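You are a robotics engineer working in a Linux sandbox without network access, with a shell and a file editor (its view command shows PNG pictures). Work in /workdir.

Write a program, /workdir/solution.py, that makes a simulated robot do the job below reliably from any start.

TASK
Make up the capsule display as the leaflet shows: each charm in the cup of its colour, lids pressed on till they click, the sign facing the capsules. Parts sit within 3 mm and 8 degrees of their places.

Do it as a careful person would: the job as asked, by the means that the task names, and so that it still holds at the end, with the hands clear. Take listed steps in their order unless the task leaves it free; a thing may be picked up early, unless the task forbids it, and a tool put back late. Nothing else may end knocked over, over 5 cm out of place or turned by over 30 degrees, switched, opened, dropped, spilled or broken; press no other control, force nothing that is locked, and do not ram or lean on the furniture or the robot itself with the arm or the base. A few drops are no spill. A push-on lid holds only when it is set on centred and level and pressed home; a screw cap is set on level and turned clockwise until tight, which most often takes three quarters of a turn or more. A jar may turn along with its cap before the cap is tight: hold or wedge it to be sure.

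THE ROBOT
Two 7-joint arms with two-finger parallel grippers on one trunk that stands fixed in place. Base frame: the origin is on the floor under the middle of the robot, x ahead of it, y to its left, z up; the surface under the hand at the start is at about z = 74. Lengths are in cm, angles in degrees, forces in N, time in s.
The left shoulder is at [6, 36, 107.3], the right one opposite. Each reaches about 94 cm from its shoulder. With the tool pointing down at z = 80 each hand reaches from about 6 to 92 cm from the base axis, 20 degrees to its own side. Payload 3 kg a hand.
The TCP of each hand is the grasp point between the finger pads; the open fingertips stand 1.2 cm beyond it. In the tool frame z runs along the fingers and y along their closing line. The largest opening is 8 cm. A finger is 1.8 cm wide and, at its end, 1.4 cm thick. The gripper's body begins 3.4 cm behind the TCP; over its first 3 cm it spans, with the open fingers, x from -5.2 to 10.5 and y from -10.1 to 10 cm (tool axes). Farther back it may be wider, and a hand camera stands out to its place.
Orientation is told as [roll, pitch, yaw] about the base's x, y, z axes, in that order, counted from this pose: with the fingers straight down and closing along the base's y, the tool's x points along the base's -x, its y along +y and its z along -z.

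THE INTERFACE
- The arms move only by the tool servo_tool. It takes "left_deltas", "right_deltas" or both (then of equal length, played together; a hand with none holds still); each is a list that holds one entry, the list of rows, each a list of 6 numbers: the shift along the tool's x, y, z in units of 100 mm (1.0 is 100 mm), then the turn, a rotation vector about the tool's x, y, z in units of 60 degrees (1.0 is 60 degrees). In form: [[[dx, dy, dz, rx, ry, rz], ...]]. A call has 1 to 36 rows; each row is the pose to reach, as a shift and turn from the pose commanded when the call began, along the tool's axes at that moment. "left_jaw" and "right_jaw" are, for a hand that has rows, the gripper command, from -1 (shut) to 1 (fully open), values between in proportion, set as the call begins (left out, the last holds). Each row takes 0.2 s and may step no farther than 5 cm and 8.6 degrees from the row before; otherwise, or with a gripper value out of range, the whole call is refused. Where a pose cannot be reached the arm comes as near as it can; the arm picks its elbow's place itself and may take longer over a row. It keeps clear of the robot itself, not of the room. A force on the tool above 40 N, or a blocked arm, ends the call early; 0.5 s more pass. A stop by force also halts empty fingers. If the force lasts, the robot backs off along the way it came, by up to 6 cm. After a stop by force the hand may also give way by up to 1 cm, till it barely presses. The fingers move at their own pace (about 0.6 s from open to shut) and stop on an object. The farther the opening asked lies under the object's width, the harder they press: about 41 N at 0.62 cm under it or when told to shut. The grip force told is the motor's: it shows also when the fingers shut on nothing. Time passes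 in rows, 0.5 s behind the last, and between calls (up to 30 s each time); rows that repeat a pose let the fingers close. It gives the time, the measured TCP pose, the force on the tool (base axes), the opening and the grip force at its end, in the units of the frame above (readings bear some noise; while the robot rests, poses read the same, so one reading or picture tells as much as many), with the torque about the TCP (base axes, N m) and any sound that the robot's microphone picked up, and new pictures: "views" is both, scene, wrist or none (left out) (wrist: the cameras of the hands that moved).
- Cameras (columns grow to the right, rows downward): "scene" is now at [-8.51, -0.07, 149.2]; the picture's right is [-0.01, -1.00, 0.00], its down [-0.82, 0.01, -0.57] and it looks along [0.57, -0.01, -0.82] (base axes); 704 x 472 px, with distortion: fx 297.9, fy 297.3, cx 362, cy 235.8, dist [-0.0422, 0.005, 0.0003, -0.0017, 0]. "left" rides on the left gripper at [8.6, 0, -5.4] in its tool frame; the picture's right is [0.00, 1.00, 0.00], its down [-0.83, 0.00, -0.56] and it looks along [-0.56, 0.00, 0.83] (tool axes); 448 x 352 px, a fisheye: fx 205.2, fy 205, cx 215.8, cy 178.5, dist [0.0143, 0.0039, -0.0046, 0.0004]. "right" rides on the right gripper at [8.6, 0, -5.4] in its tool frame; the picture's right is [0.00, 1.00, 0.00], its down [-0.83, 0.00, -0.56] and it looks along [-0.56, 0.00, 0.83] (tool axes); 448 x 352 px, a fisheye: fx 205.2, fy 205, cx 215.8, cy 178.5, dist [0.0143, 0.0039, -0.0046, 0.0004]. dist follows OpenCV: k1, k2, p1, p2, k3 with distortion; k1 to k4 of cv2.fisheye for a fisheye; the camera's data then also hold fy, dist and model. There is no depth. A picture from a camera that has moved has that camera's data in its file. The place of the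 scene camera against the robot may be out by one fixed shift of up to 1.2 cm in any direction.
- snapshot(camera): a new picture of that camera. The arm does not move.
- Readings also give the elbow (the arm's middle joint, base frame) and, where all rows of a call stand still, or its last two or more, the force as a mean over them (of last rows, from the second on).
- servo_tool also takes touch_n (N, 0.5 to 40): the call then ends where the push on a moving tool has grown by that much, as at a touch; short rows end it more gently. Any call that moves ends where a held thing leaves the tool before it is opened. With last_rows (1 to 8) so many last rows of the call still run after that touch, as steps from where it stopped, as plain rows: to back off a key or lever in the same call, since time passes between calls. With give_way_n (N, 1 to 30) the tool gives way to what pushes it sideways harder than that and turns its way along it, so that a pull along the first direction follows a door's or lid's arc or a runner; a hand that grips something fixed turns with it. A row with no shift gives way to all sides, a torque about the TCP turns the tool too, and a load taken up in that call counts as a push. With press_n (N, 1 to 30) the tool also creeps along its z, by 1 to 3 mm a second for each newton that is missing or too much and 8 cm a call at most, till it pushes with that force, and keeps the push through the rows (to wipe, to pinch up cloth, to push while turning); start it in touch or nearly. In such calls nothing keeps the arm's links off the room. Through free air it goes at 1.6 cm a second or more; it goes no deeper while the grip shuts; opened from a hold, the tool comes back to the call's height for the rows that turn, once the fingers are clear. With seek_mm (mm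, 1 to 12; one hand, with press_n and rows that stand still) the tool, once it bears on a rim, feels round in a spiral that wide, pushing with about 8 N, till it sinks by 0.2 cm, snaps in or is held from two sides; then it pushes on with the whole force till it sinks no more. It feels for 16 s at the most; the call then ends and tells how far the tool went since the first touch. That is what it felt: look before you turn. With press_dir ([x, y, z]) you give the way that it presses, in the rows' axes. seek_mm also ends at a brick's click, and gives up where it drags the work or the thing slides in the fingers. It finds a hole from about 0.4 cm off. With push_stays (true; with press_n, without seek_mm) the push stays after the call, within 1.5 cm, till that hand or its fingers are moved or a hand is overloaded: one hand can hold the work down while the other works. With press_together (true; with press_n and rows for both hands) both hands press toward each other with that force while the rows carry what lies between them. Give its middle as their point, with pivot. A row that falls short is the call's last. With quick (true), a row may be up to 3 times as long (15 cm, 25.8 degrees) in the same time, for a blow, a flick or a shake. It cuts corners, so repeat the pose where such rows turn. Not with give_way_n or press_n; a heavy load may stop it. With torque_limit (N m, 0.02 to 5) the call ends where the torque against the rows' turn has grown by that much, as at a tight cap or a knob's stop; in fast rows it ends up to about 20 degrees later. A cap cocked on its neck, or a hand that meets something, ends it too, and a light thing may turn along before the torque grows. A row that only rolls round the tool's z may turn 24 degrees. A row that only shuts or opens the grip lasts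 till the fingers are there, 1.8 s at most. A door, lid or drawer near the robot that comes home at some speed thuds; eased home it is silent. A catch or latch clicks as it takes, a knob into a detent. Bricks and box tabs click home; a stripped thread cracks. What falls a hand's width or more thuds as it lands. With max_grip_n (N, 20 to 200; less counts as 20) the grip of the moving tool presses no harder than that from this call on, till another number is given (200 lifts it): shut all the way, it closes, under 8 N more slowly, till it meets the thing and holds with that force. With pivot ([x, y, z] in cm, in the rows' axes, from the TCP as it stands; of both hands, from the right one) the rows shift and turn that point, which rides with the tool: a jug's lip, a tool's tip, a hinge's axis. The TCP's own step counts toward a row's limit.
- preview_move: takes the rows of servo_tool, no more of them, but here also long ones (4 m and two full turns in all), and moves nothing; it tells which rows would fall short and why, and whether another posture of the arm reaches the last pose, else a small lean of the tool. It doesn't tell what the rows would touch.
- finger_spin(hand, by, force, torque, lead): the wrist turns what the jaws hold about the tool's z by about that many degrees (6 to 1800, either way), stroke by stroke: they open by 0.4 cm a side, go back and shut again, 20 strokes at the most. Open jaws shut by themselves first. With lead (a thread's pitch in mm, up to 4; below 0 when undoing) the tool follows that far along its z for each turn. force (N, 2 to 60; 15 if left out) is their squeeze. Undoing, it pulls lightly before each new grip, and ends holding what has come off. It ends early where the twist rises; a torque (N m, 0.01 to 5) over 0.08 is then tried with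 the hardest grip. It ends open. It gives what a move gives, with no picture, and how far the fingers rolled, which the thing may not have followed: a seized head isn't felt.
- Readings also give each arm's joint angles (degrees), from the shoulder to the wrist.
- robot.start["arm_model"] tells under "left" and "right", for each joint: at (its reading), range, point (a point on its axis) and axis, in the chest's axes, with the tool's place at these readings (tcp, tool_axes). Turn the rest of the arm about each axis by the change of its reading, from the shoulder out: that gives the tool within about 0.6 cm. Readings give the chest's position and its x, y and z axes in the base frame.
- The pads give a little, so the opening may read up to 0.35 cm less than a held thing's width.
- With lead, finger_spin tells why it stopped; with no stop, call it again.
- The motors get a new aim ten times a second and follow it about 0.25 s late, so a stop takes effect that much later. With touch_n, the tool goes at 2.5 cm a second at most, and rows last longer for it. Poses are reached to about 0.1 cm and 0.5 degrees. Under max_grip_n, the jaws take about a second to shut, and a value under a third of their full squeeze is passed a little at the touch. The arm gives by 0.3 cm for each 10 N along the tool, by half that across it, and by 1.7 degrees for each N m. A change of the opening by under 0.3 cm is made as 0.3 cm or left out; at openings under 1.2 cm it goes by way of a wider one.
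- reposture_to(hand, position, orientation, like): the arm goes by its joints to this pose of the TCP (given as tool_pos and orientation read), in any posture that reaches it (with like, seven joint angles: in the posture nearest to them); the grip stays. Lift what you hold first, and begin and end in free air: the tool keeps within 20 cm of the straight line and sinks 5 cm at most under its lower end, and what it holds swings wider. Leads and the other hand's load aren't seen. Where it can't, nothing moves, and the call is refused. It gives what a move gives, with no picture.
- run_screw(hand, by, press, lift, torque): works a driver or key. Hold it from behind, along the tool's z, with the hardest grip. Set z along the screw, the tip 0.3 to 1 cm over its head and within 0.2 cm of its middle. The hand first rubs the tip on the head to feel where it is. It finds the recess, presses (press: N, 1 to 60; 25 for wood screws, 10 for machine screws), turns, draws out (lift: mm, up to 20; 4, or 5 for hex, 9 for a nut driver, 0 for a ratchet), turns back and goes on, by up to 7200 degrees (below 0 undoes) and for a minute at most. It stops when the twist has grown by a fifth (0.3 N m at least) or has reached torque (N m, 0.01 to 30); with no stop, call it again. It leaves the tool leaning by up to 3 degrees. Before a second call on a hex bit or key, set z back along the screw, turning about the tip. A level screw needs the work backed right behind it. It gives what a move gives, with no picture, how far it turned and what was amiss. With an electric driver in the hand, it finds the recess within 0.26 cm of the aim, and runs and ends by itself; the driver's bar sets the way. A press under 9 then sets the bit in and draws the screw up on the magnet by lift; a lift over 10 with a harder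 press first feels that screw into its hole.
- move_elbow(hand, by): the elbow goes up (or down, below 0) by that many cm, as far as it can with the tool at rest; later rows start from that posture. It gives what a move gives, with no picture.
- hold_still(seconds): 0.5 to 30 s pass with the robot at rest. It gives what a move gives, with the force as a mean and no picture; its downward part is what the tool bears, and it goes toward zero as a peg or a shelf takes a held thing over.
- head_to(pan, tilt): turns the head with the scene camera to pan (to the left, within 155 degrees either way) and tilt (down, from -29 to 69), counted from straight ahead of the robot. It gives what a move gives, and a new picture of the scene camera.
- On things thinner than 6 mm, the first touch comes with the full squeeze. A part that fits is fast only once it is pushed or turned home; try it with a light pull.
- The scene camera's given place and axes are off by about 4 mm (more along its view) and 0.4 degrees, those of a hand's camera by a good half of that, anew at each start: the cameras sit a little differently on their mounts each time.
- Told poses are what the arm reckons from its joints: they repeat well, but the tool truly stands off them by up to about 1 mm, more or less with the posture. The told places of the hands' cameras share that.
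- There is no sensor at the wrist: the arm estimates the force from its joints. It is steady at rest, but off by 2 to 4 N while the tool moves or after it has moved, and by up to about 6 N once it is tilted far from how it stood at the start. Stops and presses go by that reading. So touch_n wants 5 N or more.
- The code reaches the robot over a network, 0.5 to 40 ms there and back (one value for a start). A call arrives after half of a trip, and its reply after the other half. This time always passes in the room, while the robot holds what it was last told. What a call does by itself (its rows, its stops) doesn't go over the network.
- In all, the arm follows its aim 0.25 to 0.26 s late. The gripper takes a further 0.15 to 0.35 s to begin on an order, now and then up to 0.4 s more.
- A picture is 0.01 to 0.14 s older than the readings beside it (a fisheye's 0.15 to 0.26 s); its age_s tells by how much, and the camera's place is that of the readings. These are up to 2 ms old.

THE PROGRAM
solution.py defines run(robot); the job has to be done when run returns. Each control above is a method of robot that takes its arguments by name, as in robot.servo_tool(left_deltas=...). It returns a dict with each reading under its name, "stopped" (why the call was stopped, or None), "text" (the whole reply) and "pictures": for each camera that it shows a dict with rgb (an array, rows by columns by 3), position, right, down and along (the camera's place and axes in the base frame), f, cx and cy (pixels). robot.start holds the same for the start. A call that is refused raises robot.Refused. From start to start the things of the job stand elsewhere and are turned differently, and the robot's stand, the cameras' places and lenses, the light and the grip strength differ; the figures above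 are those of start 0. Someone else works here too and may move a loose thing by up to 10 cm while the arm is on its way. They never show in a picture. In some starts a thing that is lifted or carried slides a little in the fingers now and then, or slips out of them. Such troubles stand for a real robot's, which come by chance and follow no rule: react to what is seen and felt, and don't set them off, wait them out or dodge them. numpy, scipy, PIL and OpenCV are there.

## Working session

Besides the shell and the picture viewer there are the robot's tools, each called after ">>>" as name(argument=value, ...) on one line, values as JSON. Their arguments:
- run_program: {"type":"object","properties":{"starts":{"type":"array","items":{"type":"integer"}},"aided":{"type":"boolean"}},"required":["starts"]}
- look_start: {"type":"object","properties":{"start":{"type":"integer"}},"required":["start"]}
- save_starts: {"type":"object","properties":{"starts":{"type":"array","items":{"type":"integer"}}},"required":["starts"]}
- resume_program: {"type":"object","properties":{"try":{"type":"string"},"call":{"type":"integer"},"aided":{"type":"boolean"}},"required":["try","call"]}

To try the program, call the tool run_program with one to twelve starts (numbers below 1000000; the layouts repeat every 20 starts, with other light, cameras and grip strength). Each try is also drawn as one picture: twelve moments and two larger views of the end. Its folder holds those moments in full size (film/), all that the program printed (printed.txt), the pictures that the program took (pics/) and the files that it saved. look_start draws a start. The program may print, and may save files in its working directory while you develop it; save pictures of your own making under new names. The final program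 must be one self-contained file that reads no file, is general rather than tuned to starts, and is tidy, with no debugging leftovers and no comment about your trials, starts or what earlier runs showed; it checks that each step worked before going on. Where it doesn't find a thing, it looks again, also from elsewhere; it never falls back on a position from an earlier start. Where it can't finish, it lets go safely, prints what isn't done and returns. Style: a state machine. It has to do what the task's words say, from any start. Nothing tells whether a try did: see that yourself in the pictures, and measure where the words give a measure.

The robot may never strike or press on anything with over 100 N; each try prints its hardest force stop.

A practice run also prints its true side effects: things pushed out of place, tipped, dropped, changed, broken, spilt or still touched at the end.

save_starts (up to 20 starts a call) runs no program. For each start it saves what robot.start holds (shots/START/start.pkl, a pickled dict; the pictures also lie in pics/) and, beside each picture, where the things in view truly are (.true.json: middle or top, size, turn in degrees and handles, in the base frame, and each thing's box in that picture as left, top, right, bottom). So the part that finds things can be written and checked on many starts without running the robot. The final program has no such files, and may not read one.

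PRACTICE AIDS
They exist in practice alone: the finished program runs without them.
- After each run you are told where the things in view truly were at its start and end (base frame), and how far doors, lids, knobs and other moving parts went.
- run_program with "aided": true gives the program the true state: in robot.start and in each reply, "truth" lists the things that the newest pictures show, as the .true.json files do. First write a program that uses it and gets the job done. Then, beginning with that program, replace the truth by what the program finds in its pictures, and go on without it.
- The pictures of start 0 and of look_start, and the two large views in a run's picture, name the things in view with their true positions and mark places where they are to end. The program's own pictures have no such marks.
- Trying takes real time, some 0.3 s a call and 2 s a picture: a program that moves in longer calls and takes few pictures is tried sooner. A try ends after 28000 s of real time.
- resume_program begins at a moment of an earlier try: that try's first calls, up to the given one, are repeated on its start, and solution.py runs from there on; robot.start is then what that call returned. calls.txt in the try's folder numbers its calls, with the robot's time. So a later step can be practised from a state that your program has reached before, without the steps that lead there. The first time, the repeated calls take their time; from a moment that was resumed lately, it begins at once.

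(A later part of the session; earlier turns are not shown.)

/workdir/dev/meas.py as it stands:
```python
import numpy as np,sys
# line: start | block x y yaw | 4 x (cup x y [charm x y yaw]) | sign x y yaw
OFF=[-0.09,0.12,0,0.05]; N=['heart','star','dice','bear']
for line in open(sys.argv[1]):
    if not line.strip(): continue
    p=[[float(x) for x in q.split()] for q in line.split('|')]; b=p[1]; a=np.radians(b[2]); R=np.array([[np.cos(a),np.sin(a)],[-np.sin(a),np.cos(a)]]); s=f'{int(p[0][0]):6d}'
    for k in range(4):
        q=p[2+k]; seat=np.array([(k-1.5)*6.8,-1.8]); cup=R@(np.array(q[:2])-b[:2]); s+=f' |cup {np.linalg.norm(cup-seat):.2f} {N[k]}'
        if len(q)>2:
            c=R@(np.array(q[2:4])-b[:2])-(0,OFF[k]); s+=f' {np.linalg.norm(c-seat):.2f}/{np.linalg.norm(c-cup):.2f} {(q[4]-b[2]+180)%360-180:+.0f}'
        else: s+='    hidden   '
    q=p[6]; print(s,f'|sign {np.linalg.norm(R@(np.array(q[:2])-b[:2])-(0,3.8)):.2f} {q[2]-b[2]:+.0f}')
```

>>> run_program(starts=[10340,21561,32782,43903,55124,66345,77566,88787,99908,12129,23350,34571])

```text
start 10340: the program ran to its end; ended at 788 s after 401 calls; force stops 0; side effects: none; picture: runs/035_start10340/film.png
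truly, at the start (base frame, cm): capsule display block middle [53.0, 15.2, 75.2], turned -90.0 degrees; capsule cup middle [31.1, 11.8, 75.3], turned 173.0 degrees; heart charm middle [37.2, -6.4, 74.6], turned 31.0 degrees; capsule cup middle [30.6, 19.3, 75.3], turned 88.0 degrees; star charm middle [43.1, -4.2, 74.6], turned 62.0 degrees; capsule cup middle [43.9, 34.6, 75.3], turned -32.0 degrees; dice charm middle [61.5, 13.3, 74.8], turned -133.0 degrees; capsule cup middle [61.6, 35.0, 75.3], turned 69.0 degrees; bear charm middle [42.5, 12.1, 74.6], turned -138.0 degrees; capsule sign middle [42.9, -17.1, 78.8], turned -65.0 degrees; capsule lid middle [28.5, 2.4, 75.3], turned 81.0 degrees; capsule lid middle [39.3, 6.0, 75.3], turned -5.0 degrees; capsule lid middle [51.1, -6.4, 75.3], turned 112.0 degrees; capsule lid middle [27.7, -20.2, 75.3], turned -53.0 degrees; bead cluster keyring middle [89.9, -35.0, 104.3], turned -96.0 degrees; sign rest middle [42.9, -17.1, 75.1], turned -65.0 degrees
truly, at the end (base frame, cm): capsule display block middle [53.0, 15.2, 75.2], turned -90.0 degrees; capsule cup middle [51.3, 25.4, 76.7], turned 177.0 degrees; heart charm middle [51.3, 25.3, 76.4], turned -90.0 degrees; capsule cup middle [51.2, 18.6, 76.7], turned 87.0 degrees; star charm middle [51.3, 18.5, 76.4], turned -90.0 degrees; capsule cup middle [51.2, 11.8, 76.7], turned -33.0 degrees; dice charm middle [51.3, 11.7, 76.6], turned -90.0 degrees; capsule cup middle [51.2, 4.9, 76.7], turned 73.0 degrees; bear charm middle [51.2, 4.9, 76.4], turned -87.0 degrees; capsule sign middle [56.8, 15.2, 79.6], turned -90.0 degrees; capsule lid middle [51.2, 11.8, 79.0], turned 80.0 degrees; capsule lid middle [51.3, 25.3, 79.0], turned -6.0 degrees; capsule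 lid middle [51.2, 18.6, 78.9], turned 73.0 degrees; capsule lid middle [51.2, 4.8, 79.0], turned -45.0 degrees; screw-on key ring middle [39.9, 51.5, 77.0], turned -90.0 degrees; star bead middle [40.0, 56.2, 75.4], turned -90.0 degrees
The display is made up.

start 21561: the program ran to its end; ended at 729 s after 360 calls; force stops 0; side effects: none; picture: runs/035_start21561/film.png
truly, at the start (base frame, cm): capsule display block middle [48.4, 5.5, 75.2], turned -91.0 degrees; capsule cup middle [36.8, -5.8, 75.3], turned 152.0 degrees; heart charm middle [29.7, -2.1, 74.6], turned 28.0 degrees; capsule cup middle [55.5, 24.4, 75.3], turned 69.0 degrees; star charm middle [36.7, 4.4, 74.6], turned 123.0 degrees; capsule cup middle [38.1, 27.3, 75.3], turned -179.0 degrees; dice charm middle [32.0, -17.4, 74.8], turned -58.0 degrees; capsule cup middle [60.5, 33.4, 75.3], turned 122.0 degrees; bear charm middle [53.6, 36.3, 74.6], turned 177.0 degrees; capsule sign middle [49.8, -23.0, 78.8], turned -74.0 degrees; capsule lid middle [39.1, -15.5, 75.3], turned -92.0 degrees; capsule lid middle [59.3, -11.7, 75.3], turned -105.0 degrees; capsule lid middle [29.2, -24.9, 75.3], turned 171.0 degrees; capsule lid middle [40.5, -25.9, 75.3], turned 87.0 degrees; sign rest middle [49.8, -23.0, 75.1], turned -74.0 degrees; leaflet middle [76.1, 2.1, 87.3], turned -87.0 degrees
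truly, at the end (base frame, cm): capsule display block middle [48.4, 5.3, 75.2], turned -91.0 degrees; capsule cup middle [46.8, 15.5, 76.7], turned 151.0 degrees; heart charm middle [46.7, 15.6, 76.4], turned -91.0 degrees; capsule cup middle [46.8, 8.6, 76.7], turned 68.0 degrees; star charm middle [46.9, 8.7, 76.4], turned -91.0 degrees; capsule cup middle [46.6, 2.0, 76.7], turned 170.0 degrees; dice charm middle [46.6, 2.0, 76.6], turned -91.0 degrees; capsule cup middle [46.4, -4.9, 76.7], turned 121.0 degrees; bear charm middle [46.6, -4.9, 76.4], turned -92.0 degrees; capsule sign middle [52.2, 5.2, 79.6], turned -91.0 degrees; capsule lid middle [46.8, 8.6, 79.0], turned -94.0 degrees; capsule lid middle [46.7, 15.6, 79.0], turned -47.0 degrees; capsule lid middle [46.4, -4.9, 79.0], turned 169.0 degrees; capsule lid middle [46.6, 2.0, 78.9], turned 96.0 degrees; screw-on key ring middle [39.9, 46.5, 77.0], turned -90.0 degrees; star bead middle [40.0, 51.2, 75.4], turned -90.0 degrees
The display is made up.

start 32782: the program ran to its end; ended at 778 s after 375 calls; force stops 0; side effects: none; picture: runs/035_start32782/film.png
truly, at the start (base frame, cm): capsule display block middle [55.2, 9.9, 75.2], turned 92.0 degrees; capsule cup middle [32.6, 42.1, 75.3], turned 158.0 degrees; heart charm middle [38.4, 19.8, 74.6], turned 26.0 degrees; capsule cup middle [39.8, 12.9, 75.3], turned 67.0 degrees; star charm middle [55.9, 29.3, 74.6], turned -173.0 degrees; capsule cup middle [31.3, 19.6, 75.3], turned 106.0 degrees; dice charm middle [38.2, 5.2, 74.8], turned 172.0 degrees; capsule cup middle [42.0, 34.7, 75.3], turned -91.0 degrees; bear charm middle [36.8, 28.7, 74.6], turned 13.0 degrees; capsule sign middle [57.8, -11.5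, 78.8], turned -60.0 degrees; capsule lid middle [41.6, -17.9, 75.3], turned -59.0 degrees; capsule lid middle [37.2, -26.4, 75.3], turned 108.0 degrees; capsule lid middle [40.2, -0.7, 75.3], turned -60.0 degrees; capsule lid middle [34.2, -10.1, 75.3], turned 177.0 degrees; sign rest middle [57.8, -11.5, 75.1], turned -60.0 degrees; cracked bead middle [56.1, 46.6, 75.6], turned -95.0 degrees
truly, at the end (base frame, cm): capsule display block middle [55.2, 9.9, 75.2], turned 92.0 degrees; capsule cup middle [57.4, -0.2, 76.7], turned 159.0 degrees; capsule cup middle [57.1, 6.6, 76.7], turned 68.0 degrees; star charm middle [57.0, 6.4, 76.4], turned 91.0 degrees; capsule cup middle [56.9, 13.3, 76.7], turned 88.0 degrees; dice charm middle [56.9, 13.2, 76.6], turned 92.0 degrees; capsule cup middle [56.6, 20.2, 76.7], turned -98.0 degrees; bear charm middle [56.6, 20.2, 76.4], turned 92.0 degrees; capsule sign middle [51.3, 9.8, 79.6], turned 92.0 degrees; capsule lid middle [56.9, 13.3, 79.0], turned -57.0 degrees; capsule lid middle [56.6, 20.2, 79.0], turned 108.0 degrees; capsule lid middle [57.4, -0.2, 79.0], turned -57.0 degrees; capsule lid middle [57.1, 6.6, 78.9], turned 178.0 degrees; screw-on key ring middle [44.9, 46.5, 77.0], turned -90.0 degrees; star bead middle [45.0, 51.2, 75.4], turned -90.0 degrees; flower bead middle [44.9, 55.8, 75.4], turned -90.0 degrees
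The display is made up.

start 43903: the program ran to its end; ended at 743 s after 381 calls; force stops 0; side effects: none; picture: runs/035_start43903/film.png
truly, at the start (base frame, cm): capsule display block middle [69.3, -6.4, 75.2], turned -77.0 degrees; capsule cup middle [48.4, 0.6, 75.3], turned 46.0 degrees; heart charm middle [43.3, 14.0, 74.6], turned 48.0 degrees; capsule cup middle [45.1, 31.4, 75.3], turned -172.0 degrees; star charm middle [50.2, 16.0, 74.6], turned -34.0 degrees; capsule cup middle [56.9, 18.2, 75.3], turned 106.0 degrees; dice charm middle [41.7, -36.6, 74.8], turned 162.0 degrees; capsule cup middle [61.1, 26.2, 75.3], turned 15.0 degrees; bear charm middle [50.1, -19.9, 74.6], turned -167.0 degrees; capsule sign middle [70.7, -30.3, 78.8], turned -74.0 degrees; capsule lid middle [50.0, -25.8, 75.3], turned 16.0 degrees; capsule lid middle [47.3, -35.8, 75.3], turned 163.0 degrees; capsule lid middle [55.4, -13.5, 75.3], turned -76.0 degrees; capsule lid middle [60.3, -31.3, 75.3], turned 41.0 degrees; cracked bead middle [66.1, 36.6, 75.6], turned -95.0 degrees; screw-on key ring middle [54.9, 36.5, 77.0], turned -90.0 degrees
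truly, at the end (base frame, cm): capsule display block middle [69.4, -6.4, 75.2], turned -77.0 degrees; capsule cup middle [65.4, 3.2, 76.7], turned 49.0 degrees; heart charm middle [65.4, 3.1, 76.4], turned -77.0 degrees; capsule cup middle [66.8, -3.4, 76.7], turned 147.0 degrees; star charm middle [67.1, -3.4, 76.4], turned -77.0 degrees; capsule cup middle [68.5, -10.0, 76.7], turned 79.0 degrees; dice charm middle [68.5, -10.1, 76.6], turned -77.0 degrees; capsule cup middle [69.9, -16.8, 76.7], turned 6.0 degrees; bear charm middle [70.0, -16.8, 76.4], turned -76.0 degrees; capsule sign middle [73.1, -5.6, 79.6], turned -77.0 degrees; capsule lid middle [66.8, -3.4, 79.0], turned 8.0 degrees; capsule lid middle [69.9, -16.8, 79.0], turned 155.0 degrees; capsule lid middle [65.4, 3.2, 79.0], turned -84.0 degrees; capsule lid middle [68.4, -10.0, 79.0], turned 14.0 degrees; letter bead middle [54.9, 50.4, 75.6], turned -95.0 degrees; flower bead middle [54.9, 45.8, 75.4], turned -90.0 degrees
The display is made up.

start 55124: the program ran to its end; ended at 962 s after 460 calls; force stops 0; side effects: none; picture: runs/035_start55124/film.png
truly, at the start (base frame, cm): capsule display block middle [49.5, 1.0, 75.2], turned -90.0 degrees; capsule cup middle [36.1, 25.4, 75.3], turned -170.0 degrees; heart charm middle [46.9, 18.5, 74.6], turned 83.0 degrees; capsule cup middle [32.1, 15.8, 75.3], turned -152.0 degrees; star charm middle [58.4, -12.7, 74.6], turned -135.0 degrees; capsule cup middle [35.1, 34.7, 75.3], turned -86.0 degrees; dice charm middle [51.9, -16.5, 74.8], turned -151.0 degrees; capsule cup middle [46.2, 28.8, 75.3], turned -138.0 degrees; bear charm middle [52.5, 21.2, 74.6], turned 14.0 degrees; capsule sign middle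 [54.6, -24.4, 78.8], turned -85.0 degrees; capsule lid middle [33.5, -6.0, 75.3], turned -14.0 degrees; capsule lid middle [34.8, -18.5, 75.3], turned -158.0 degrees; capsule lid middle [35.2, -28.6, 75.3], turned -113.0 degrees; capsule lid middle [55.4, -34.9, 75.3], turned -174.0 degrees; bead loop middle [89.9, 24.5, 104.1], turned -86.0 degrees; sign rest middle [54.6, -24.4, 75.1], turned -85.0 degrees
truly, at the end (base frame, cm): capsule display block middle [49.5, 0.8, 75.2], turned -90.0 degrees; capsule cup middle [47.7, 11.0, 76.7], turned -170.0 degrees; heart charm middle [47.7, 11.0, 76.4], turned -90.0 degrees; capsule cup middle [47.7, 4.1, 76.7], turned -152.0 degrees; star charm middle [47.8, 4.2, 76.4], turned -91.0 degrees; capsule cup middle [47.7, -2.7, 76.7], turned -93.0 degrees; dice charm middle [47.6, -2.7, 76.6], turned -90.0 degrees; capsule cup middle [47.7, -9.4, 76.7], turned -138.0 degrees; bear charm middle [47.7, -9.3, 76.4], turned -89.0 degrees; capsule sign middle [53.3, 0.8, 79.6], turned -90.0 degrees; capsule lid middle [47.8, 11.0, 79.0], turned -15.0 degrees; capsule lid middle [47.7, 4.2, 79.0], turned -159.0 degrees; capsule lid middle [47.7, -2.7, 78.9], turned -113.0 degrees; capsule lid middle [47.6, -9.4, 79.0], turned -176.0 degrees; letter bead middle [39.9, 55.4, 75.6], turned -95.0 degrees; flower bead middle [39.9, 50.8, 75.4], turned -90.0 degrees
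Setback in carry (charm of the blue capsule): stopped in row 28 (left hand): the held thing left the tool
Setback in carry (charm of the green capsule): stopped in row 25 (left hand): the held thing left the tool
The display is made up.

start 66345: the program ran to its end; ended at 744 s after 358 calls; force stops 0; side effects: none; picture: runs/035_start66345/film.png
truly, at the start (base frame, cm): capsule display block middle [54.5, -4.2, 75.2], turned -89.0 degrees; capsule cup middle [62.7, 28.8, 75.3], turned -171.0 degrees; heart charm middle [43.1, -6.4, 74.6], turned 41.0 degrees; capsule cup middle [64.9, -11.1, 75.3], turned -161.0 degrees; star charm middle [43.8, -0.7, 74.6], turned -70.0 degrees; capsule cup middle [46.7, 17.5, 75.3], turned 36.0 degrees; dice charm middle [52.2, -30.8, 74.8], turned 89.0 degrees; capsule cup middle [41.0, 6.0, 75.3], turned 45.0 degrees; bear charm middle [36.7, 25.2, 74.6], turned 51.0 degrees; capsule sign middle [63.0, -32.6, 78.8], turned -62.0 degrees; capsule lid middle [33.9, -12.1, 75.3], turned 66.0 degrees; capsule lid middle [33.9, -33.1, 75.3], turned -35.0 degrees; capsule lid middle [58.0, -22.5, 75.3], turned 0.0 degrees; capsule lid middle [41.2, -20.7, 75.3], turned -92.0 degrees; sign rest middle [63.0, -32.6, 75.1], turned -62.0 degrees; leaflet middle [83.1, -9.5, 87.3], turned -82.0 degrees
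truly, at the end (base frame, cm): capsule display block middle [54.5, -4.4, 75.2], turned -90.0 degrees; capsule cup middle [52.8, 5.7, 76.7], turned -172.0 degrees; heart charm middle [52.7, 5.8, 76.4], turned -88.0 degrees; capsule cup middle [52.8, -1.1, 76.7], turned 159.0 degrees; star charm middle [52.8, -1.0, 76.4], turned -90.0 degrees; capsule cup middle [52.8, -7.9, 76.7], turned 36.0 degrees; dice charm middle [52.8, -7.9, 76.6], turned -90.0 degrees; capsule cup middle [52.9, -14.6, 76.7], turned 36.0 degrees; bear charm middle [53.0, -14.6, 76.4], turned -89.0 degrees; capsule sign middle [58.3, -4.4, 79.6], turned -89.0 degrees; capsule lid middle [52.8, -1.1, 79.0], turned 66.0 degrees; capsule lid middle [52.9, -14.6, 78.9], turned -33.0 degrees; capsule lid middle [52.7, 5.8, 79.0], turned -1.0 degrees; capsule lid middle [52.8, -7.9, 79.0], turned -92.0 degrees; letter bead middle [44.9, 50.4, 75.6], turned -95.0 degrees; flower bead middle [44.9, 45.8, 75.4], turned -90.0 degrees
The display is made up.

start 77566: the program ran to its end; ended at 802 s after 397 calls; force stops 0; side effects: none; picture: runs/035_start77566/film.png
truly, at the start (base frame, cm): capsule display block middle [64.0, -10.6, 75.2], turned 100.0 degrees; capsule cup middle [59.5, 22.8, 75.3], turned -8.0 degrees; heart charm middle [49.1, -4.2, 74.6], turned 65.0 degrees; capsule cup middle [48.4, -13.2, 75.3], turned -107.0 degrees; star charm middle [74.5, 8.2, 74.6], turned -37.0 degrees; capsule cup middle [38.8, 5.1, 75.3], turned 124.0 degrees; dice charm middle [52.1, -39.5, 74.8], turned 151.0 degrees; capsule cup middle [37.9, 24.2, 75.3], turned -9.0 degrees; bear charm middle [53.1, 5.6, 74.6], turned 166.0 degrees; capsule sign middle [67.5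, -35.4, 78.8], turned -69.0 degrees; capsule lid middle [48.8, -21.3, 75.3], turned 73.0 degrees; capsule lid middle [40.1, -22.4, 75.3], turned -63.0 degrees; capsule lid middle [54.9, -31.3, 75.3], turned -69.0 degrees; capsule lid middle [42.5, -30.8, 75.3], turned -84.0 degrees; screw-on key ring middle [49.9, 31.5, 77.0], turned -90.0 degrees; cracked bead middle [61.1, 31.6, 75.6], turned -95.0 degrees
truly, at the end (base frame, cm): capsule display block middle [63.9, -11.0, 75.2], turned 101.0 degrees; capsule cup middle [67.6, -20.6, 76.7], turned -7.0 degrees; heart charm middle [67.6, -20.5, 76.4], turned 100.0 degrees; capsule cup middle [66.3, -14.0, 76.7], turned -107.0 degrees; star charm middle [66.2, -14.0, 76.4], turned 101.0 degrees; capsule cup middle [65.0, -7.4, 76.7], turned 124.0 degrees; dice charm middle [65.0, -7.3, 76.6], turned 100.0 degrees; capsule cup middle [63.9, -0.6, 76.7], turned -9.0 degrees; bear charm middle [63.9, -0.6, 76.4], turned 99.0 degrees; capsule sign middle [60.2, -11.6, 79.6], turned 100.0 degrees; capsule lid middle [67.5, -20.6, 79.0], turned 63.0 degrees; capsule lid middle [63.9, -0.6, 78.9], turned -64.0 degrees; capsule lid middle [66.3, -14.0, 78.9], turned -67.0 degrees; capsule lid middle [65.1, -7.4, 79.0], turned -83.0 degrees; letter bead middle [49.9, 45.4, 75.6], turned -95.0 degrees; flower bead middle [49.9, 40.8, 75.4], turned -90.0 degrees
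The display is made up.

start 88787: the program ran to its end; ended at 873 s after 420 calls; force stops 0; side effects: none; picture: runs/035_start88787/film.png
truly, at the start (base frame, cm): capsule display block middle [59.5, -9.0, 75.2], turned -90.0 degrees; capsule cup middle [50.1, 11.2, 75.3], turned 88.0 degrees; heart charm middle [42.5, -14.8, 74.6], turned -160.0 degrees; capsule cup middle [69.9, -10.0, 75.3], turned 127.0 degrees; star charm middle [36.5, -24.8, 74.6], turned -72.0 degrees; capsule cup middle [47.4, 20.6, 75.3], turned 180.0 degrees; dice charm middle [55.4, -27.0, 74.8], turned 38.0 degrees; capsule cup middle [56.2, 19.3, 75.3], turned -143.0 degrees; bear charm middle [41.4, 17.7, 74.6], turned -161.0 degrees; capsule sign middle [67.0, -38.3, 78.8], turned -103.0 degrees; capsule lid middle [43.8, -22.9, 75.3], turned 16.0 degrees; capsule lid middle [45.9, -0.2, 75.3], turned 77.0 degrees; capsule lid middle [58.1, -35.4, 75.3], turned -33.0 degrees; capsule lid middle [59.2, -43.0, 75.3], turned 0.0 degrees; leaflet middle [87.8, -17.6, 87.3], turned -98.0 degrees; sign rest middle [67.0, -38.3, 75.1], turned -103.0 degrees
truly, at the end (base frame, cm): capsule display block middle [59.5, -9.1, 75.2], turned -90.0 degrees; capsule cup middle [57.8, 1.1, 76.7], turned 88.0 degrees; heart charm middle [57.6, 1.1, 76.4], turned -88.0 degrees; capsule cup middle [57.7, -5.7, 76.7], turned 166.0 degrees; star charm middle [58.0, -5.7, 76.4], turned -90.0 degrees; capsule cup middle [57.8, -12.4, 76.7], turned -168.0 degrees; dice charm middle [57.8, -12.4, 76.6], turned -92.0 degrees; capsule cup middle [57.8, -19.2, 76.7], turned -143.0 degrees; capsule sign middle [63.4, -9.0, 79.6], turned -90.0 degrees; capsule lid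 middle [57.7, -5.7, 79.0], turned 15.0 degrees; capsule lid middle [57.8, 1.1, 79.0], turned 77.0 degrees; capsule lid middle [57.8, -12.4, 79.0], turned -43.0 degrees; capsule lid middle [57.8, -19.1, 79.0], turned -1.0 degrees; letter bead middle [49.9, 45.4, 75.6], turned -95.0 degrees; flower bead middle [49.9, 40.8, 75.4], turned -90.0 degrees; bead bar middle [58.5, 58.5, 81.0], turned -90.0 degrees
Setback in seat_cup (cup of the blue capsule): stopped in row 5 (right hand): the held thing left the tool
Setback in carry (charm of the yellow capsule): stopped in row 10 (right hand): the held thing left the tool
The display is made up.

start 99908: the program ran to its end; ended at 1170 s after 571 calls; force stops 0; side effects: none; picture: runs/035_start99908/film.png
truly, at the start (base frame, cm): capsule display block middle [50.3, 0.8, 75.2], turned -92.0 degrees; capsule cup middle [37.0, 20.0, 75.3], turned 158.0 degrees; heart charm middle [26.0, 10.3, 74.6], turned -34.0 degrees; capsule cup middle [27.9, 17.7, 75.3], turned -5.0 degrees; star charm middle [35.6, -5.8, 74.6], turned 118.0 degrees; capsule cup middle [27.0, -4.1, 75.3], turned 147.0 degrees; dice charm middle [40.9, -2.2, 74.8], turned 41.0 degrees; capsule cup middle [33.7, 6.8, 75.3], turned -134.0 degrees; bear charm middle [51.4, -16.7, 74.6], turned 42.0 degrees; capsule sign middle [56.9, -28.0, 78.8], turned -88.0 degrees; capsule lid middle [38.6, -12.3, 75.3], turned -16.0 degrees; capsule lid middle [35.1, -20.2, 75.3], turned 81.0 degrees; capsule lid middle [38.6, -28.3, 75.3], turned -104.0 degrees; capsule lid middle [60.7, -18.0, 75.3], turned -95.0 degrees; sign rest middle [56.9, -28.0, 75.1], turned -88.0 degrees; leaflet middle [74.8, 14.8, 87.3], turned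 -99.0 degrees
truly, at the end (base frame, cm): capsule display block middle [50.3, 0.7, 75.2], turned -92.0 degrees; capsule cup middle [48.9, 10.9, 76.7], turned 157.0 degrees; heart charm middle [48.8, 11.0, 76.4], turned -91.0 degrees; capsule cup middle [48.5, 4.3, 76.7], turned -11.0 degrees; star charm middle [48.7, 4.4, 76.4], turned -91.0 degrees; capsule cup middle [48.4, -2.5, 76.7], turned 143.0 degrees; dice charm middle [48.6, -2.5, 76.6], turned -92.0 degrees; capsule cup middle [48.2, -9.4, 76.7], turned -137.0 degrees; bear charm middle [48.3, -9.4, 76.4], turned -91.0 degrees; capsule sign middle [54.1, 0.7, 79.6], turned -92.0 degrees; capsule lid middle [48.9, 10.9, 78.9], turned -8.0 degrees; capsule lid middle [48.5, 4.3, 78.9], turned 78.0 degrees; capsule lid middle [48.2, -9.3, 79.0], turned -106.0 degrees; capsule lid middle [48.4, -2.5, 79.0], turned -101.0 degrees; letter bead middle [39.9, 55.4, 75.6], turned -95.0 degrees; flower bead middle [39.9, 50.8, 75.4], turned -90.0 degrees
The display is made up.

start 12129: the program ran to its end; ended at 739 s after 374 calls; force stops 0; side effects: none; picture: runs/035_start12129/film.png
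truly, at the start (base frame, cm): capsule display block middle [49.5, 6.0, 75.2], turned -90.0 degrees; capsule cup middle [41.3, 34.3, 75.3], turned 167.0 degrees; heart charm middle [27.9, 5.1, 74.6], turned 4.0 degrees; capsule cup middle [36.1, 13.3, 75.3], turned 99.0 degrees; star charm middle [61.5, 8.2, 74.6], turned 176.0 degrees; capsule cup middle [37.9, 21.5, 75.3], turned -94.0 degrees; dice charm middle [28.2, 14.5, 74.8], turned 107.0 degrees; capsule cup middle [45.8, 25.7, 75.3], turned -18.0 degrees; bear charm middle [27.0, 21.7, 74.6], turned 9.0 degrees; capsule sign middle [46.9, -19.2, 78.8], turned -70.0 degrees; capsule lid middle [28.3, -14.1, 75.3], turned -152.0 degrees; capsule lid middle [59.9, -12.5, 75.3], turned -90.0 degrees; capsule lid middle [36.1, 2.8, 75.3], turned -37.0 degrees; capsule lid middle [36.6, -28.1, 75.3], turned 163.0 degrees; cracked bead middle [51.1, 46.6, 75.6], turned -95.0 degrees; letter bead middle [51.1, 51.2, 75.6], turned -91.0 degrees
truly, at the end (base frame, cm): capsule display block middle [49.5, 5.8, 75.2], turned -90.0 degrees; capsule cup middle [47.7, 16.0, 76.7], turned 165.0 degrees; heart charm middle [47.7, 15.9, 76.4], turned -91.0 degrees; capsule cup middle [47.8, 9.2, 76.7], turned 99.0 degrees; star charm middle [47.8, 9.2, 76.4], turned -90.0 degrees; capsule cup middle [47.7, 2.4, 76.7], turned -74.0 degrees; dice charm middle [47.7, 2.3, 76.6], turned -90.0 degrees; capsule cup middle [47.7, -4.4, 76.7], turned -18.0 degrees; bear charm middle [47.7, -4.5, 76.4], turned -90.0 degrees; capsule sign middle [53.3, 5.7, 79.6], turned -90.0 degrees; capsule lid middle [47.7, 2.4, 79.0], turned -153.0 degrees; capsule lid middle [47.8, 9.2, 79.0], turned -48.0 degrees; capsule lid middle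 [47.8, 16.0, 79.0], turned -37.0 degrees; capsule lid middle [47.7, -4.4, 79.0], turned 163.0 degrees; screw-on key ring middle [39.9, 46.5, 77.0], turned -90.0 degrees; star bead middle [40.0, 51.2, 75.4], turned -90.0 degrees
The display is made up.

start 23350: the program ran to its end; ended at 884 s after 426 calls; force stops 0; side effects: none; picture: runs/035_start23350/film.png
truly, at the start (base frame, cm): capsule display block middle [47.1, -1.8, 75.2], turned 92.0 degrees; capsule cup middle [35.7, 28.8, 75.3], turned 101.0 degrees; heart charm middle [57.9, 7.3, 74.6], turned 94.0 degrees; capsule cup middle [33.0, 16.6, 75.3], turned -15.0 degrees; star charm middle [34.2, -14.0, 74.6], turned -69.0 degrees; capsule cup middle [24.1, 11.6, 75.3], turned -47.0 degrees; dice charm middle [43.2, -31.9, 74.8], turned 169.0 degrees; capsule cup middle [53.8, 23.2, 75.3], turned -147.0 degrees; bear charm middle [42.4, 27.7, 74.6], turned -144.0 degrees; capsule sign middle [42.6, -23.9, 78.8], turned -82.0 degrees; capsule lid middle [25.4, -3.1, 75.3], turned -96.0 degrees; capsule lid middle [32.2, 5.1, 75.3], turned -78.0 degrees; capsule lid middle [32.6, -3.8, 75.3], turned 88.0 degrees; capsule lid middle [33.2, -36.6, 75.3], turned 69.0 degrees; sign rest middle [42.6, -23.9, 75.1], turned -82.0 degrees; leaflet middle [74.6, -5.2, 87.3], turned -85.0 degrees
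truly, at the end (base frame, cm): capsule display block middle [47.1, -2.1, 75.2], turned 92.0 degrees; capsule cup middle [49.3, -12.1, 76.7], turned 74.0 degrees; heart charm middle [49.4, -12.1, 76.4], turned 92.0 degrees; capsule cup middle [49.1, -5.4, 76.7], turned -14.0 degrees; star charm middle [48.9, -5.4, 76.4], turned 92.0 degrees; capsule cup middle [48.7, 1.3, 76.7], turned -45.0 degrees; dice charm middle [48.7, 1.3, 76.6], turned 92.0 degrees; capsule cup middle [48.6, 8.2, 76.7], turned -145.0 degrees; bear charm middle [48.5, 8.1, 76.4], turned 92.0 degrees; capsule sign middle [43.3, -2.3, 79.6], turned 92.0 degrees; capsule lid middle [48.7, 1.3, 78.9], turned -95.0 degrees; capsule lid middle [49.1, -5.4, 79.0], turned -75.0 degrees; capsule lid middle [49.3, -12.1, 78.9], turned 51.0 degrees; capsule lid middle [48.7, 8.2, 79.0], turned 62.0 degrees; letter bead middle [39.9, 50.4, 75.6], turned -95.0 degrees; spare bead middle [45.5, 50.4, 75.6], turned -89.0 degrees
The display is made up.

start 34571: the program ran to its end; ended at 744 s after 366 calls; force stops 0; side effects: none; picture: runs/035_start34571/film.png
truly, at the start (base frame, cm): capsule display block middle [54.4, 11.0, 75.2], turned 90.0 degrees; capsule cup middle [49.2, 33.3, 75.3], turned -85.0 degrees; heart charm middle [42.5, 6.2, 74.6], turned -43.0 degrees; capsule cup middle [35.5, 5.4, 75.3], turned -86.0 degrees; star charm middle [30.8, -9.5, 74.6], turned 114.0 degrees; capsule cup middle [31.7, 12.8, 75.3], turned 126.0 degrees; dice charm middle [42.0, -1.2, 74.8], turned -76.0 degrees; capsule cup middle [39.8, 23.9, 75.3], turned -113.0 degrees; bear charm middle [33.1, 41.0, 74.6], turned 82.0 degrees; capsule sign middle [48.4, -18.3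, 78.8], turned -85.0 degrees; capsule lid middle [28.6, -23.5, 75.3], turned 121.0 degrees; capsule lid middle [66.2, -25.3, 75.3], turned -96.0 degrees; capsule lid middle [38.3, -12.2, 75.3], turned 158.0 degrees; capsule lid middle [37.1, -24.4, 75.3], turned 59.0 degrees; leaflet middle [74.8, 11.5, 87.3], turned -86.0 degrees; sign rest middle [48.4, -18.3, 75.1], turned -85.0 degrees
truly, at the end (base frame, cm): capsule display block middle [54.4, 10.7, 75.2], turned 90.0 degrees; capsule cup middle [56.3, 0.6, 76.7], turned -84.0 degrees; heart charm middle [56.5, 0.6, 76.4], turned 92.0 degrees; capsule cup middle [56.2, 7.4, 76.7], turned -104.0 degrees; star charm middle [56.2, 7.4, 76.4], turned 90.0 degrees; capsule cup middle [56.2, 14.1, 76.7], turned 127.0 degrees; dice charm middle [56.3, 14.1, 76.6], turned 90.0 degrees; capsule cup middle [56.2, 20.9, 76.7], turned -113.0 degrees; bear charm middle [56.2, 20.9, 76.4], turned 91.0 degrees; capsule sign middle [50.7, 10.7, 79.6], turned 90.0 degrees; capsule lid middle [56.2, 14.1, 79.0], turned 121.0 degrees; capsule lid middle [56.2, 20.9, 79.0], turned -96.0 degrees; capsule lid middle [56.3, 0.6, 79.0], turned 159.0 degrees; capsule lid middle [56.2, 7.4, 79.0], turned 78.0 degrees; screw-on key ring middle [39.9, 46.5, 77.0], turned -90.0 degrees; star bead middle [40.0, 51.2, 75.4], turned -90.0 degrees
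The display is made up.
```

```bash
cd /workdir && cmp solution.py dev/final_035.py && cmp solution.py runs/035_start10340/solution.py && echo same; cat > dev/e035.txt <<'E'
10340|53.0 15.2 -90|51.3 25.4 51.3 25.3 -90|51.2 18.6 51.3 18.5 -90|51.2 11.8 51.3 11.7 -90|51.2 4.9 51.2 4.9 -87|56.8 15.2 -90
21561|48.4 5.3 -91|46.8 15.5 46.7 15.6 -91|46.8 8.6 46.9 8.7 -91|46.6 2.0 46.6 2.0 -91|46.4 -4.9 46.6 -4.9 -92|52.2 5.2 -91
32782|55.2 9.9 92|57.4 -0.2|57.1 6.6 57.0 6.4 91|56.9 13.3 56.9 13.2 92|56.6 20.2 56.6 20.2 92|51.3 9.8 92
43903|69.4 -6.4 -77|65.4 3.2 65.4 3.1 -77|66.8 -3.4 67.1 -3.4 -77|68.5 -10.0 68.5 -10.1 -77|69.9 -16.8 70.0 -16.8 -76|73.1 -5.6 -77
55124|49.5 0.8 -90|47.7 11.0 47.7 11.0 -90|47.7 4.1 47.8 4.2 -91|47.7 -2.7 47.6 -2.7 -90|47.7 -9.4 47.7 -9.3 -89|53.3 0.8 -90
66345|54.5 -4.4 -90|52.8 5.7 52.7 5.8 -88|52.8 -1.1 52.8 -1.0 -90|52.8 -7.9 52.8 -7.9 -90|52.9 -14.6 53.0 -14.6 -89|58.3 -4.4 -89
77566|63.9 -11.0 101|67.6 -20.6 67.6 -20.5 100|66.3 -14.0 66.2 -14.0 101|65.0 -7.4 65.0 -7.3 100|63.9 -0.6 63.9 -0.6 99|60.2 -11.6 100
88787|59.5 -9.1 -90|57.8 1.1 57.6 1.1 -88|57.7 -5.7 58.0 -5.7 -90|57.8 -12.4 57.8 -12.4 -92|57.8 -19.2|63.4 -9.0 -90
99908|50.3 0.7 -92|48.9 10.9 48.8 11.0 -91|48.5 4.3 48.7 4.4 -91|48.4 -2.5 48.6 -2.5 -92|48.2 -9.4 48.3 -9.4 -91|54.1 0.7 -92
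12129|49.5 5.8 -90|47.7 16.0 47.7 15.9 -91|47.8 9.2 47.8 9.2 -90|47.7 2.4 47.7 2.3 -90|47.7 -4.4 47.7 -4.5 -90|53.3 5.7 -90
23350|47.1 -2.1 92|49.3 -12.1 49.4 -12.1 92|49.1 -5.4 48.9 -5.4 92|48.7 1.3 48.7 1.3 92|48.6 8.2 48.5 8.1 92|43.3 -2.3 92
34571|54.4 10.7 90|56.3 0.6 56.5 0.6 92|56.2 7.4 56.2 7.4 90|56.2 14.1 56.3 14.1 90|56.2 20.9 56.2 20.9 91|50.7 10.7 90
E
python dev/meas.py dev/e035.txt; for d in runs/035_*; do echo -n "$d snaps: "; grep -ci "snap\b\|click" $d/calls.txt; done; head -5 runs/035_start99908/calls.txt | cut -c1-200
```

```text
same
 10340 |cup 0.10 heart 0.21/0.13 +0 |cup 0.00 star 0.10/0.10 +0 |cup 0.00 dice 0.14/0.14 +0 |cup 0.10 bear 0.11/0.05 +3 |sign 0.00 +0
 21561 |cup 0.04 heart 0.07/0.10 +0 |cup 0.19 star 0.12/0.10 +0 |cup 0.09 dice 0.09/0.00 +0 |cup 0.04 bear 0.13/0.15 -1 |sign 0.03 +0
 32782 |cup 0.05 heart    hidden    |cup 0.04 star 0.16/0.20 -1 |cup 0.06 dice 0.16/0.10 +0 |cup 0.06 bear 0.05/0.05 +0 |sign 0.11 +0
 43903 |cup 0.08 heart 0.14/0.12 +0 |cup 0.12 star 0.12/0.19 +0 |cup 0.15 dice 0.09/0.10 +0 |cup 0.07 bear 0.07/0.05 +1 |sign 0.05 +0
 55124 |cup 0.00 heart 0.09/0.09 +0 |cup 0.10 star 0.02/0.10 -1 |cup 0.10 dice 0.14/0.10 +0 |cup 0.00 bear 0.11/0.11 +1 |sign 0.00 +0
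 66345 |cup 0.14 heart 0.09/0.10 +2 |cup 0.14 star 0.02/0.16 +0 |cup 0.14 dice 0.14/0.00 +0 |cup 0.20 bear 0.25/0.05 +1 |sign 0.00 +1
 77566 |cup 0.07 heart 0.18/0.12 -1 |cup 0.02 star 0.02/0.03 +0 |cup 0.08 dice 0.03/0.10 -1 |cup 0.18 bear 0.23/0.05 -2 |sign 0.13 -1
 88787 |cup 0.10 heart 0.01/0.11 +2 |cup 0.00 star 0.18/0.18 +0 |cup 0.14 dice 0.14/0.00 -2 |cup 0.14 bear    hidden    |sign 0.14 +0
 99908 |cup 0.07 heart 0.05/0.10 +1 |cup 0.18 star 0.25/0.13 +1 |cup 0.14 dice 0.26/0.20 +0 |cup 0.06 bear 0.11/0.05 +1 |sign 0.13 +0
 12129 |cup 0.00 heart 0.13/0.13 -1 |cup 0.10 star 0.02/0.12 +0 |cup 0.00 dice 0.10/0.10 +0 |cup 0.00 bear 0.11/0.11 +0 |sign 0.10 +0
 23350 |cup 0.14 heart 0.14/0.01 +0 |cup 0.09 star 0.04/0.08 +0 |cup 0.10 dice 0.10/0.00 +0 |cup 0.07 bear 0.06/0.11 +0 |sign 0.07 +0
 34571 |cup 0.14 heart 0.23/0.11 +2 |cup 0.10 star 0.16/0.12 +0 |cup 0.00 dice 0.10/0.10 +0 |cup 0.00 bear 0.05/0.05 +1 |sign 0.10 +0
runs/035_start10340 snaps: 0
runs/035_start12129 snaps: 0
runs/035_start21561 snaps: 0
runs/035_start23350 snaps: 0
runs/035_start32782 snaps: 0
runs/035_start34571 snaps: 0
runs/035_start43903 snaps: 0
runs/035_start55124 snaps: 0
runs/035_start66345 snaps: 0
runs/035_start77566 snaps: 0
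runs/035_start88787 snaps: 0
runs/035_start99908 snaps: 0
1 4.2 s servo_tool
2 7.5 s servo_tool
3 7.5 s snapshot
4 14.5 s servo_tool
5 14.5 s snapshot
```

```bash
cd /workdir/dev && sed -i "s/loc(cup-seat),loc(ch-seat),seat))/loc(cup-seat),np.r_[loc(ch-seat),ch[5]-seat[5]],seat))/" pv.py && python pv.py 035_start32782 55.2 9.9 92 pink && cp ../v/a.png ../v/a1.png && python pv.py 035_start88787 59.5 -9.0 -90 green && cp ../v/a.png ../v/a2.png && python - <<'E'
import cv2,numpy as np
a,b=[cv2.imread(f'/workdir/v/a{k}.png') for k in (1,2)]; w=max(a.shape[1],b.shape[1])
cv2.imwrite('/workdir/v/a.png',np.vstack([np.pad(i,((0,0),(0,w-i.shape[1]),(0,0))) for i in (a,b)]))
E
```

```text
pink 57 left cup [-0.12 -0.01] charm [-0.   -0.12 16.  ]
pink 158 right cup [ 0.24 -0.02] charm [ 0.12 -0.    4.  ]
pink 165 right cup [-0.09 -0.08] charm [0.13 0.24 0.  ]
pink 172 right cup [-0.11  0.21] charm [ 0. -0.  0.]
pink 179 right cup [-0.1   0.19] charm [ 0.12 -0.    0.  ]
pink 283 right cup [ 0.1  -0.04] charm [ 0.12  0.04 -0.4 ]
pink 291 right cup [ 0.11 -0.04] charm [0.12 0.01 0.1 ]
green 131 right cup [-0.09 -0.12] charm [-0.13 -0.49 -3.23]
green 257 right cup [ 0.04 -0.13] charm [  0.45  -0.42 -10.45]
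green 264 right cup [-0.08 -0.12] charm [-0.12  0.   -4.  ]
green 431 right cup [-0.11  0.07] charm [-0.09  0.04 -1.31]
green 438 right cup [-0.11  0.08] charm [-0.09  0.03 -1.23]
```

View /workdir/v/a.png

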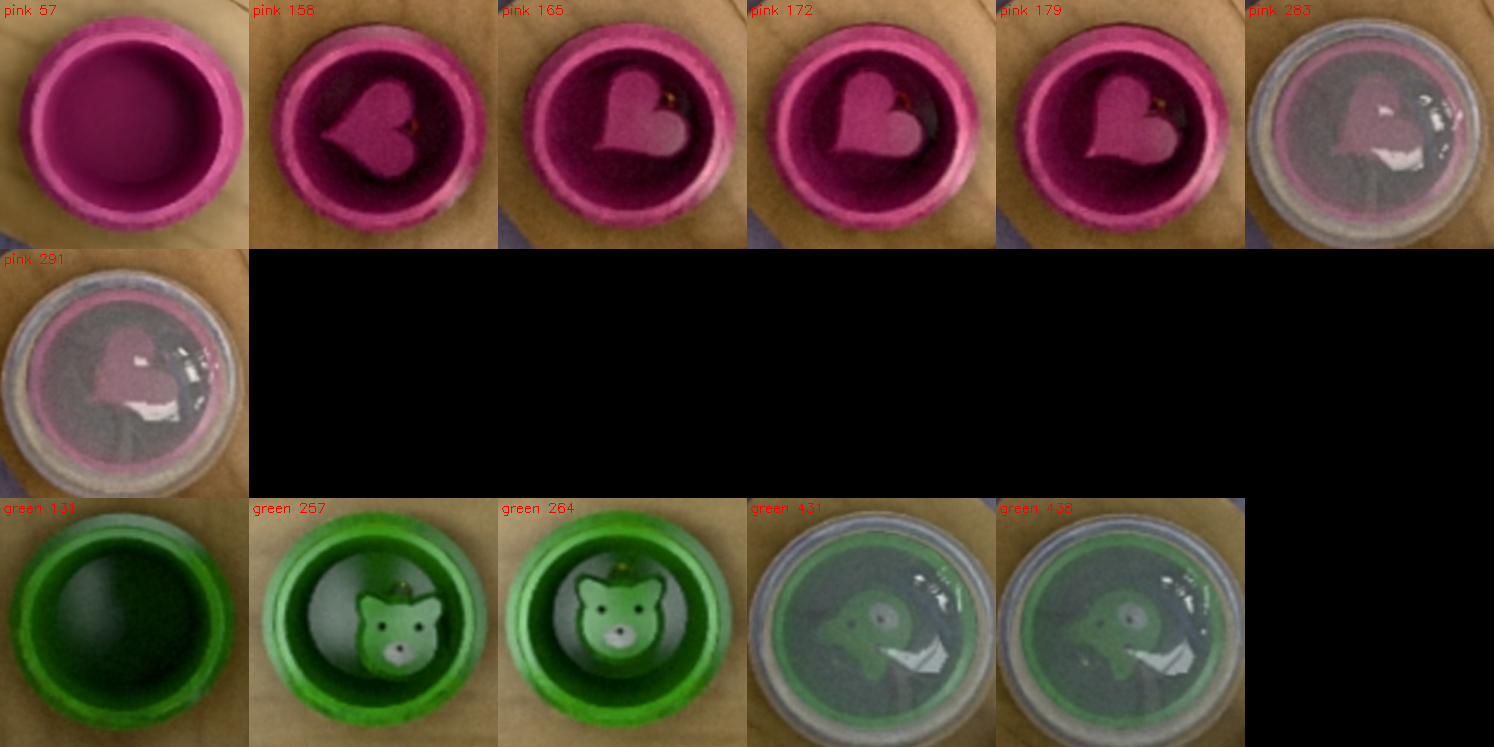

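```bash
cd /workdir/dev && python pv.py 035_start99908 50.3 0.8 -92 | cut -c1-80; python - <<'E'
import cv2
i=cv2.imread('/workdir/v/a.png'); cv2.imwrite('/workdir/v/a.png',cv2.resize(i,None,fx=0.7,fy=0.7,interpolation=cv2.INTER_AREA))
E
ls /workdir/runs/035_start99908/film
```

```text
pink 55 left cup [-0.21  0.07] charm [-0.02  0.17 73.93]
pink 156 left cup [ 0.03 -0.18] charm [-0.12  0.12  0.  ]
pink 163 left cup [ 0.17 -0.16] charm [-0.  0.  0.]
pink 170 left cup [ 0.2  -0.11] charm [-0.    0.12  0.  ]
pink 283 left cup [0.08 0.06] charm [ 0.02  0.08 -1.09]
pink 293 left cup [0.08 0.07] charm [ 0.03  0.1  -0.25]
yellow 82 right cup [-0.05  0.04] charm [  0.03   0.58 -10.45]
yellow 192 left cup [-0.06  0.04] charm [ 0.12 -0.12  0.  ]
yellow 199 left cup [-0.08  0.04] charm [0.12 0.12 0.  ]
yellow 464 right cup [-0.07  0.03] charm [-0.    0.26 -0.15]
yellow 476 right cup [-0.05 -0.29] charm [-0.03  0.2  -0.13]
yellow 482 right cup [ 0.03 -0.27] charm [-0.21 -0.05  0.97]
yellow 503 right cup [-0.05 -0.15] charm [-0.11 -0.06  0.82]
yellow 513 right cup [-0.02 -0.06] charm [-0.09  0.01  0.88]
blue 110 right cup [ 0.07 -0.2 ] charm [  0.33  -0.67 -26.54]
blue 220 left cup [ 0.03 -0.15] charm [0.12 0.   4.  ]
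blue 227 left cup [-0.01 -0.13] charm [-0.12  0.12  0.  ]
blue 234 left cup [ 0.09 -0.13] charm [-0.  0.  4.]
blue 542 left cup [ 0.11 -0.06] charm [ 0.06  0.12 -2.19]
blue 549 left cup [ 0.16 -0.06] charm [ 0.11  0.12 -1.41]
blue 557 left cup [ 0.06 -0.01] charm [ 0.01  0.17 -1.06]
blue 566 left cup [ 0.03 -0.05] charm [-0.02  0.14 -0.93]
green 134 left cup [-0.22  0.04] charm [-0.12  0.16 -7.23]
green 259 right cup [-0.05 -0.17] charm [-0.    0.12  0.  ]
green 587 right cup [-0.09  0.03] charm [-0.05  0.13 -0.25]
green 595 right cup [-0.09  0.02] charm [-0.05  0.12  0.84]
00_0s.png
01_44s.png
02_89s.png
03_131s.png
04_190s.png
05_268s.png
06_415s.png
07_576s.png
08_754s.png
09_886s.png
10_1038s.png
11_1170s.png
```

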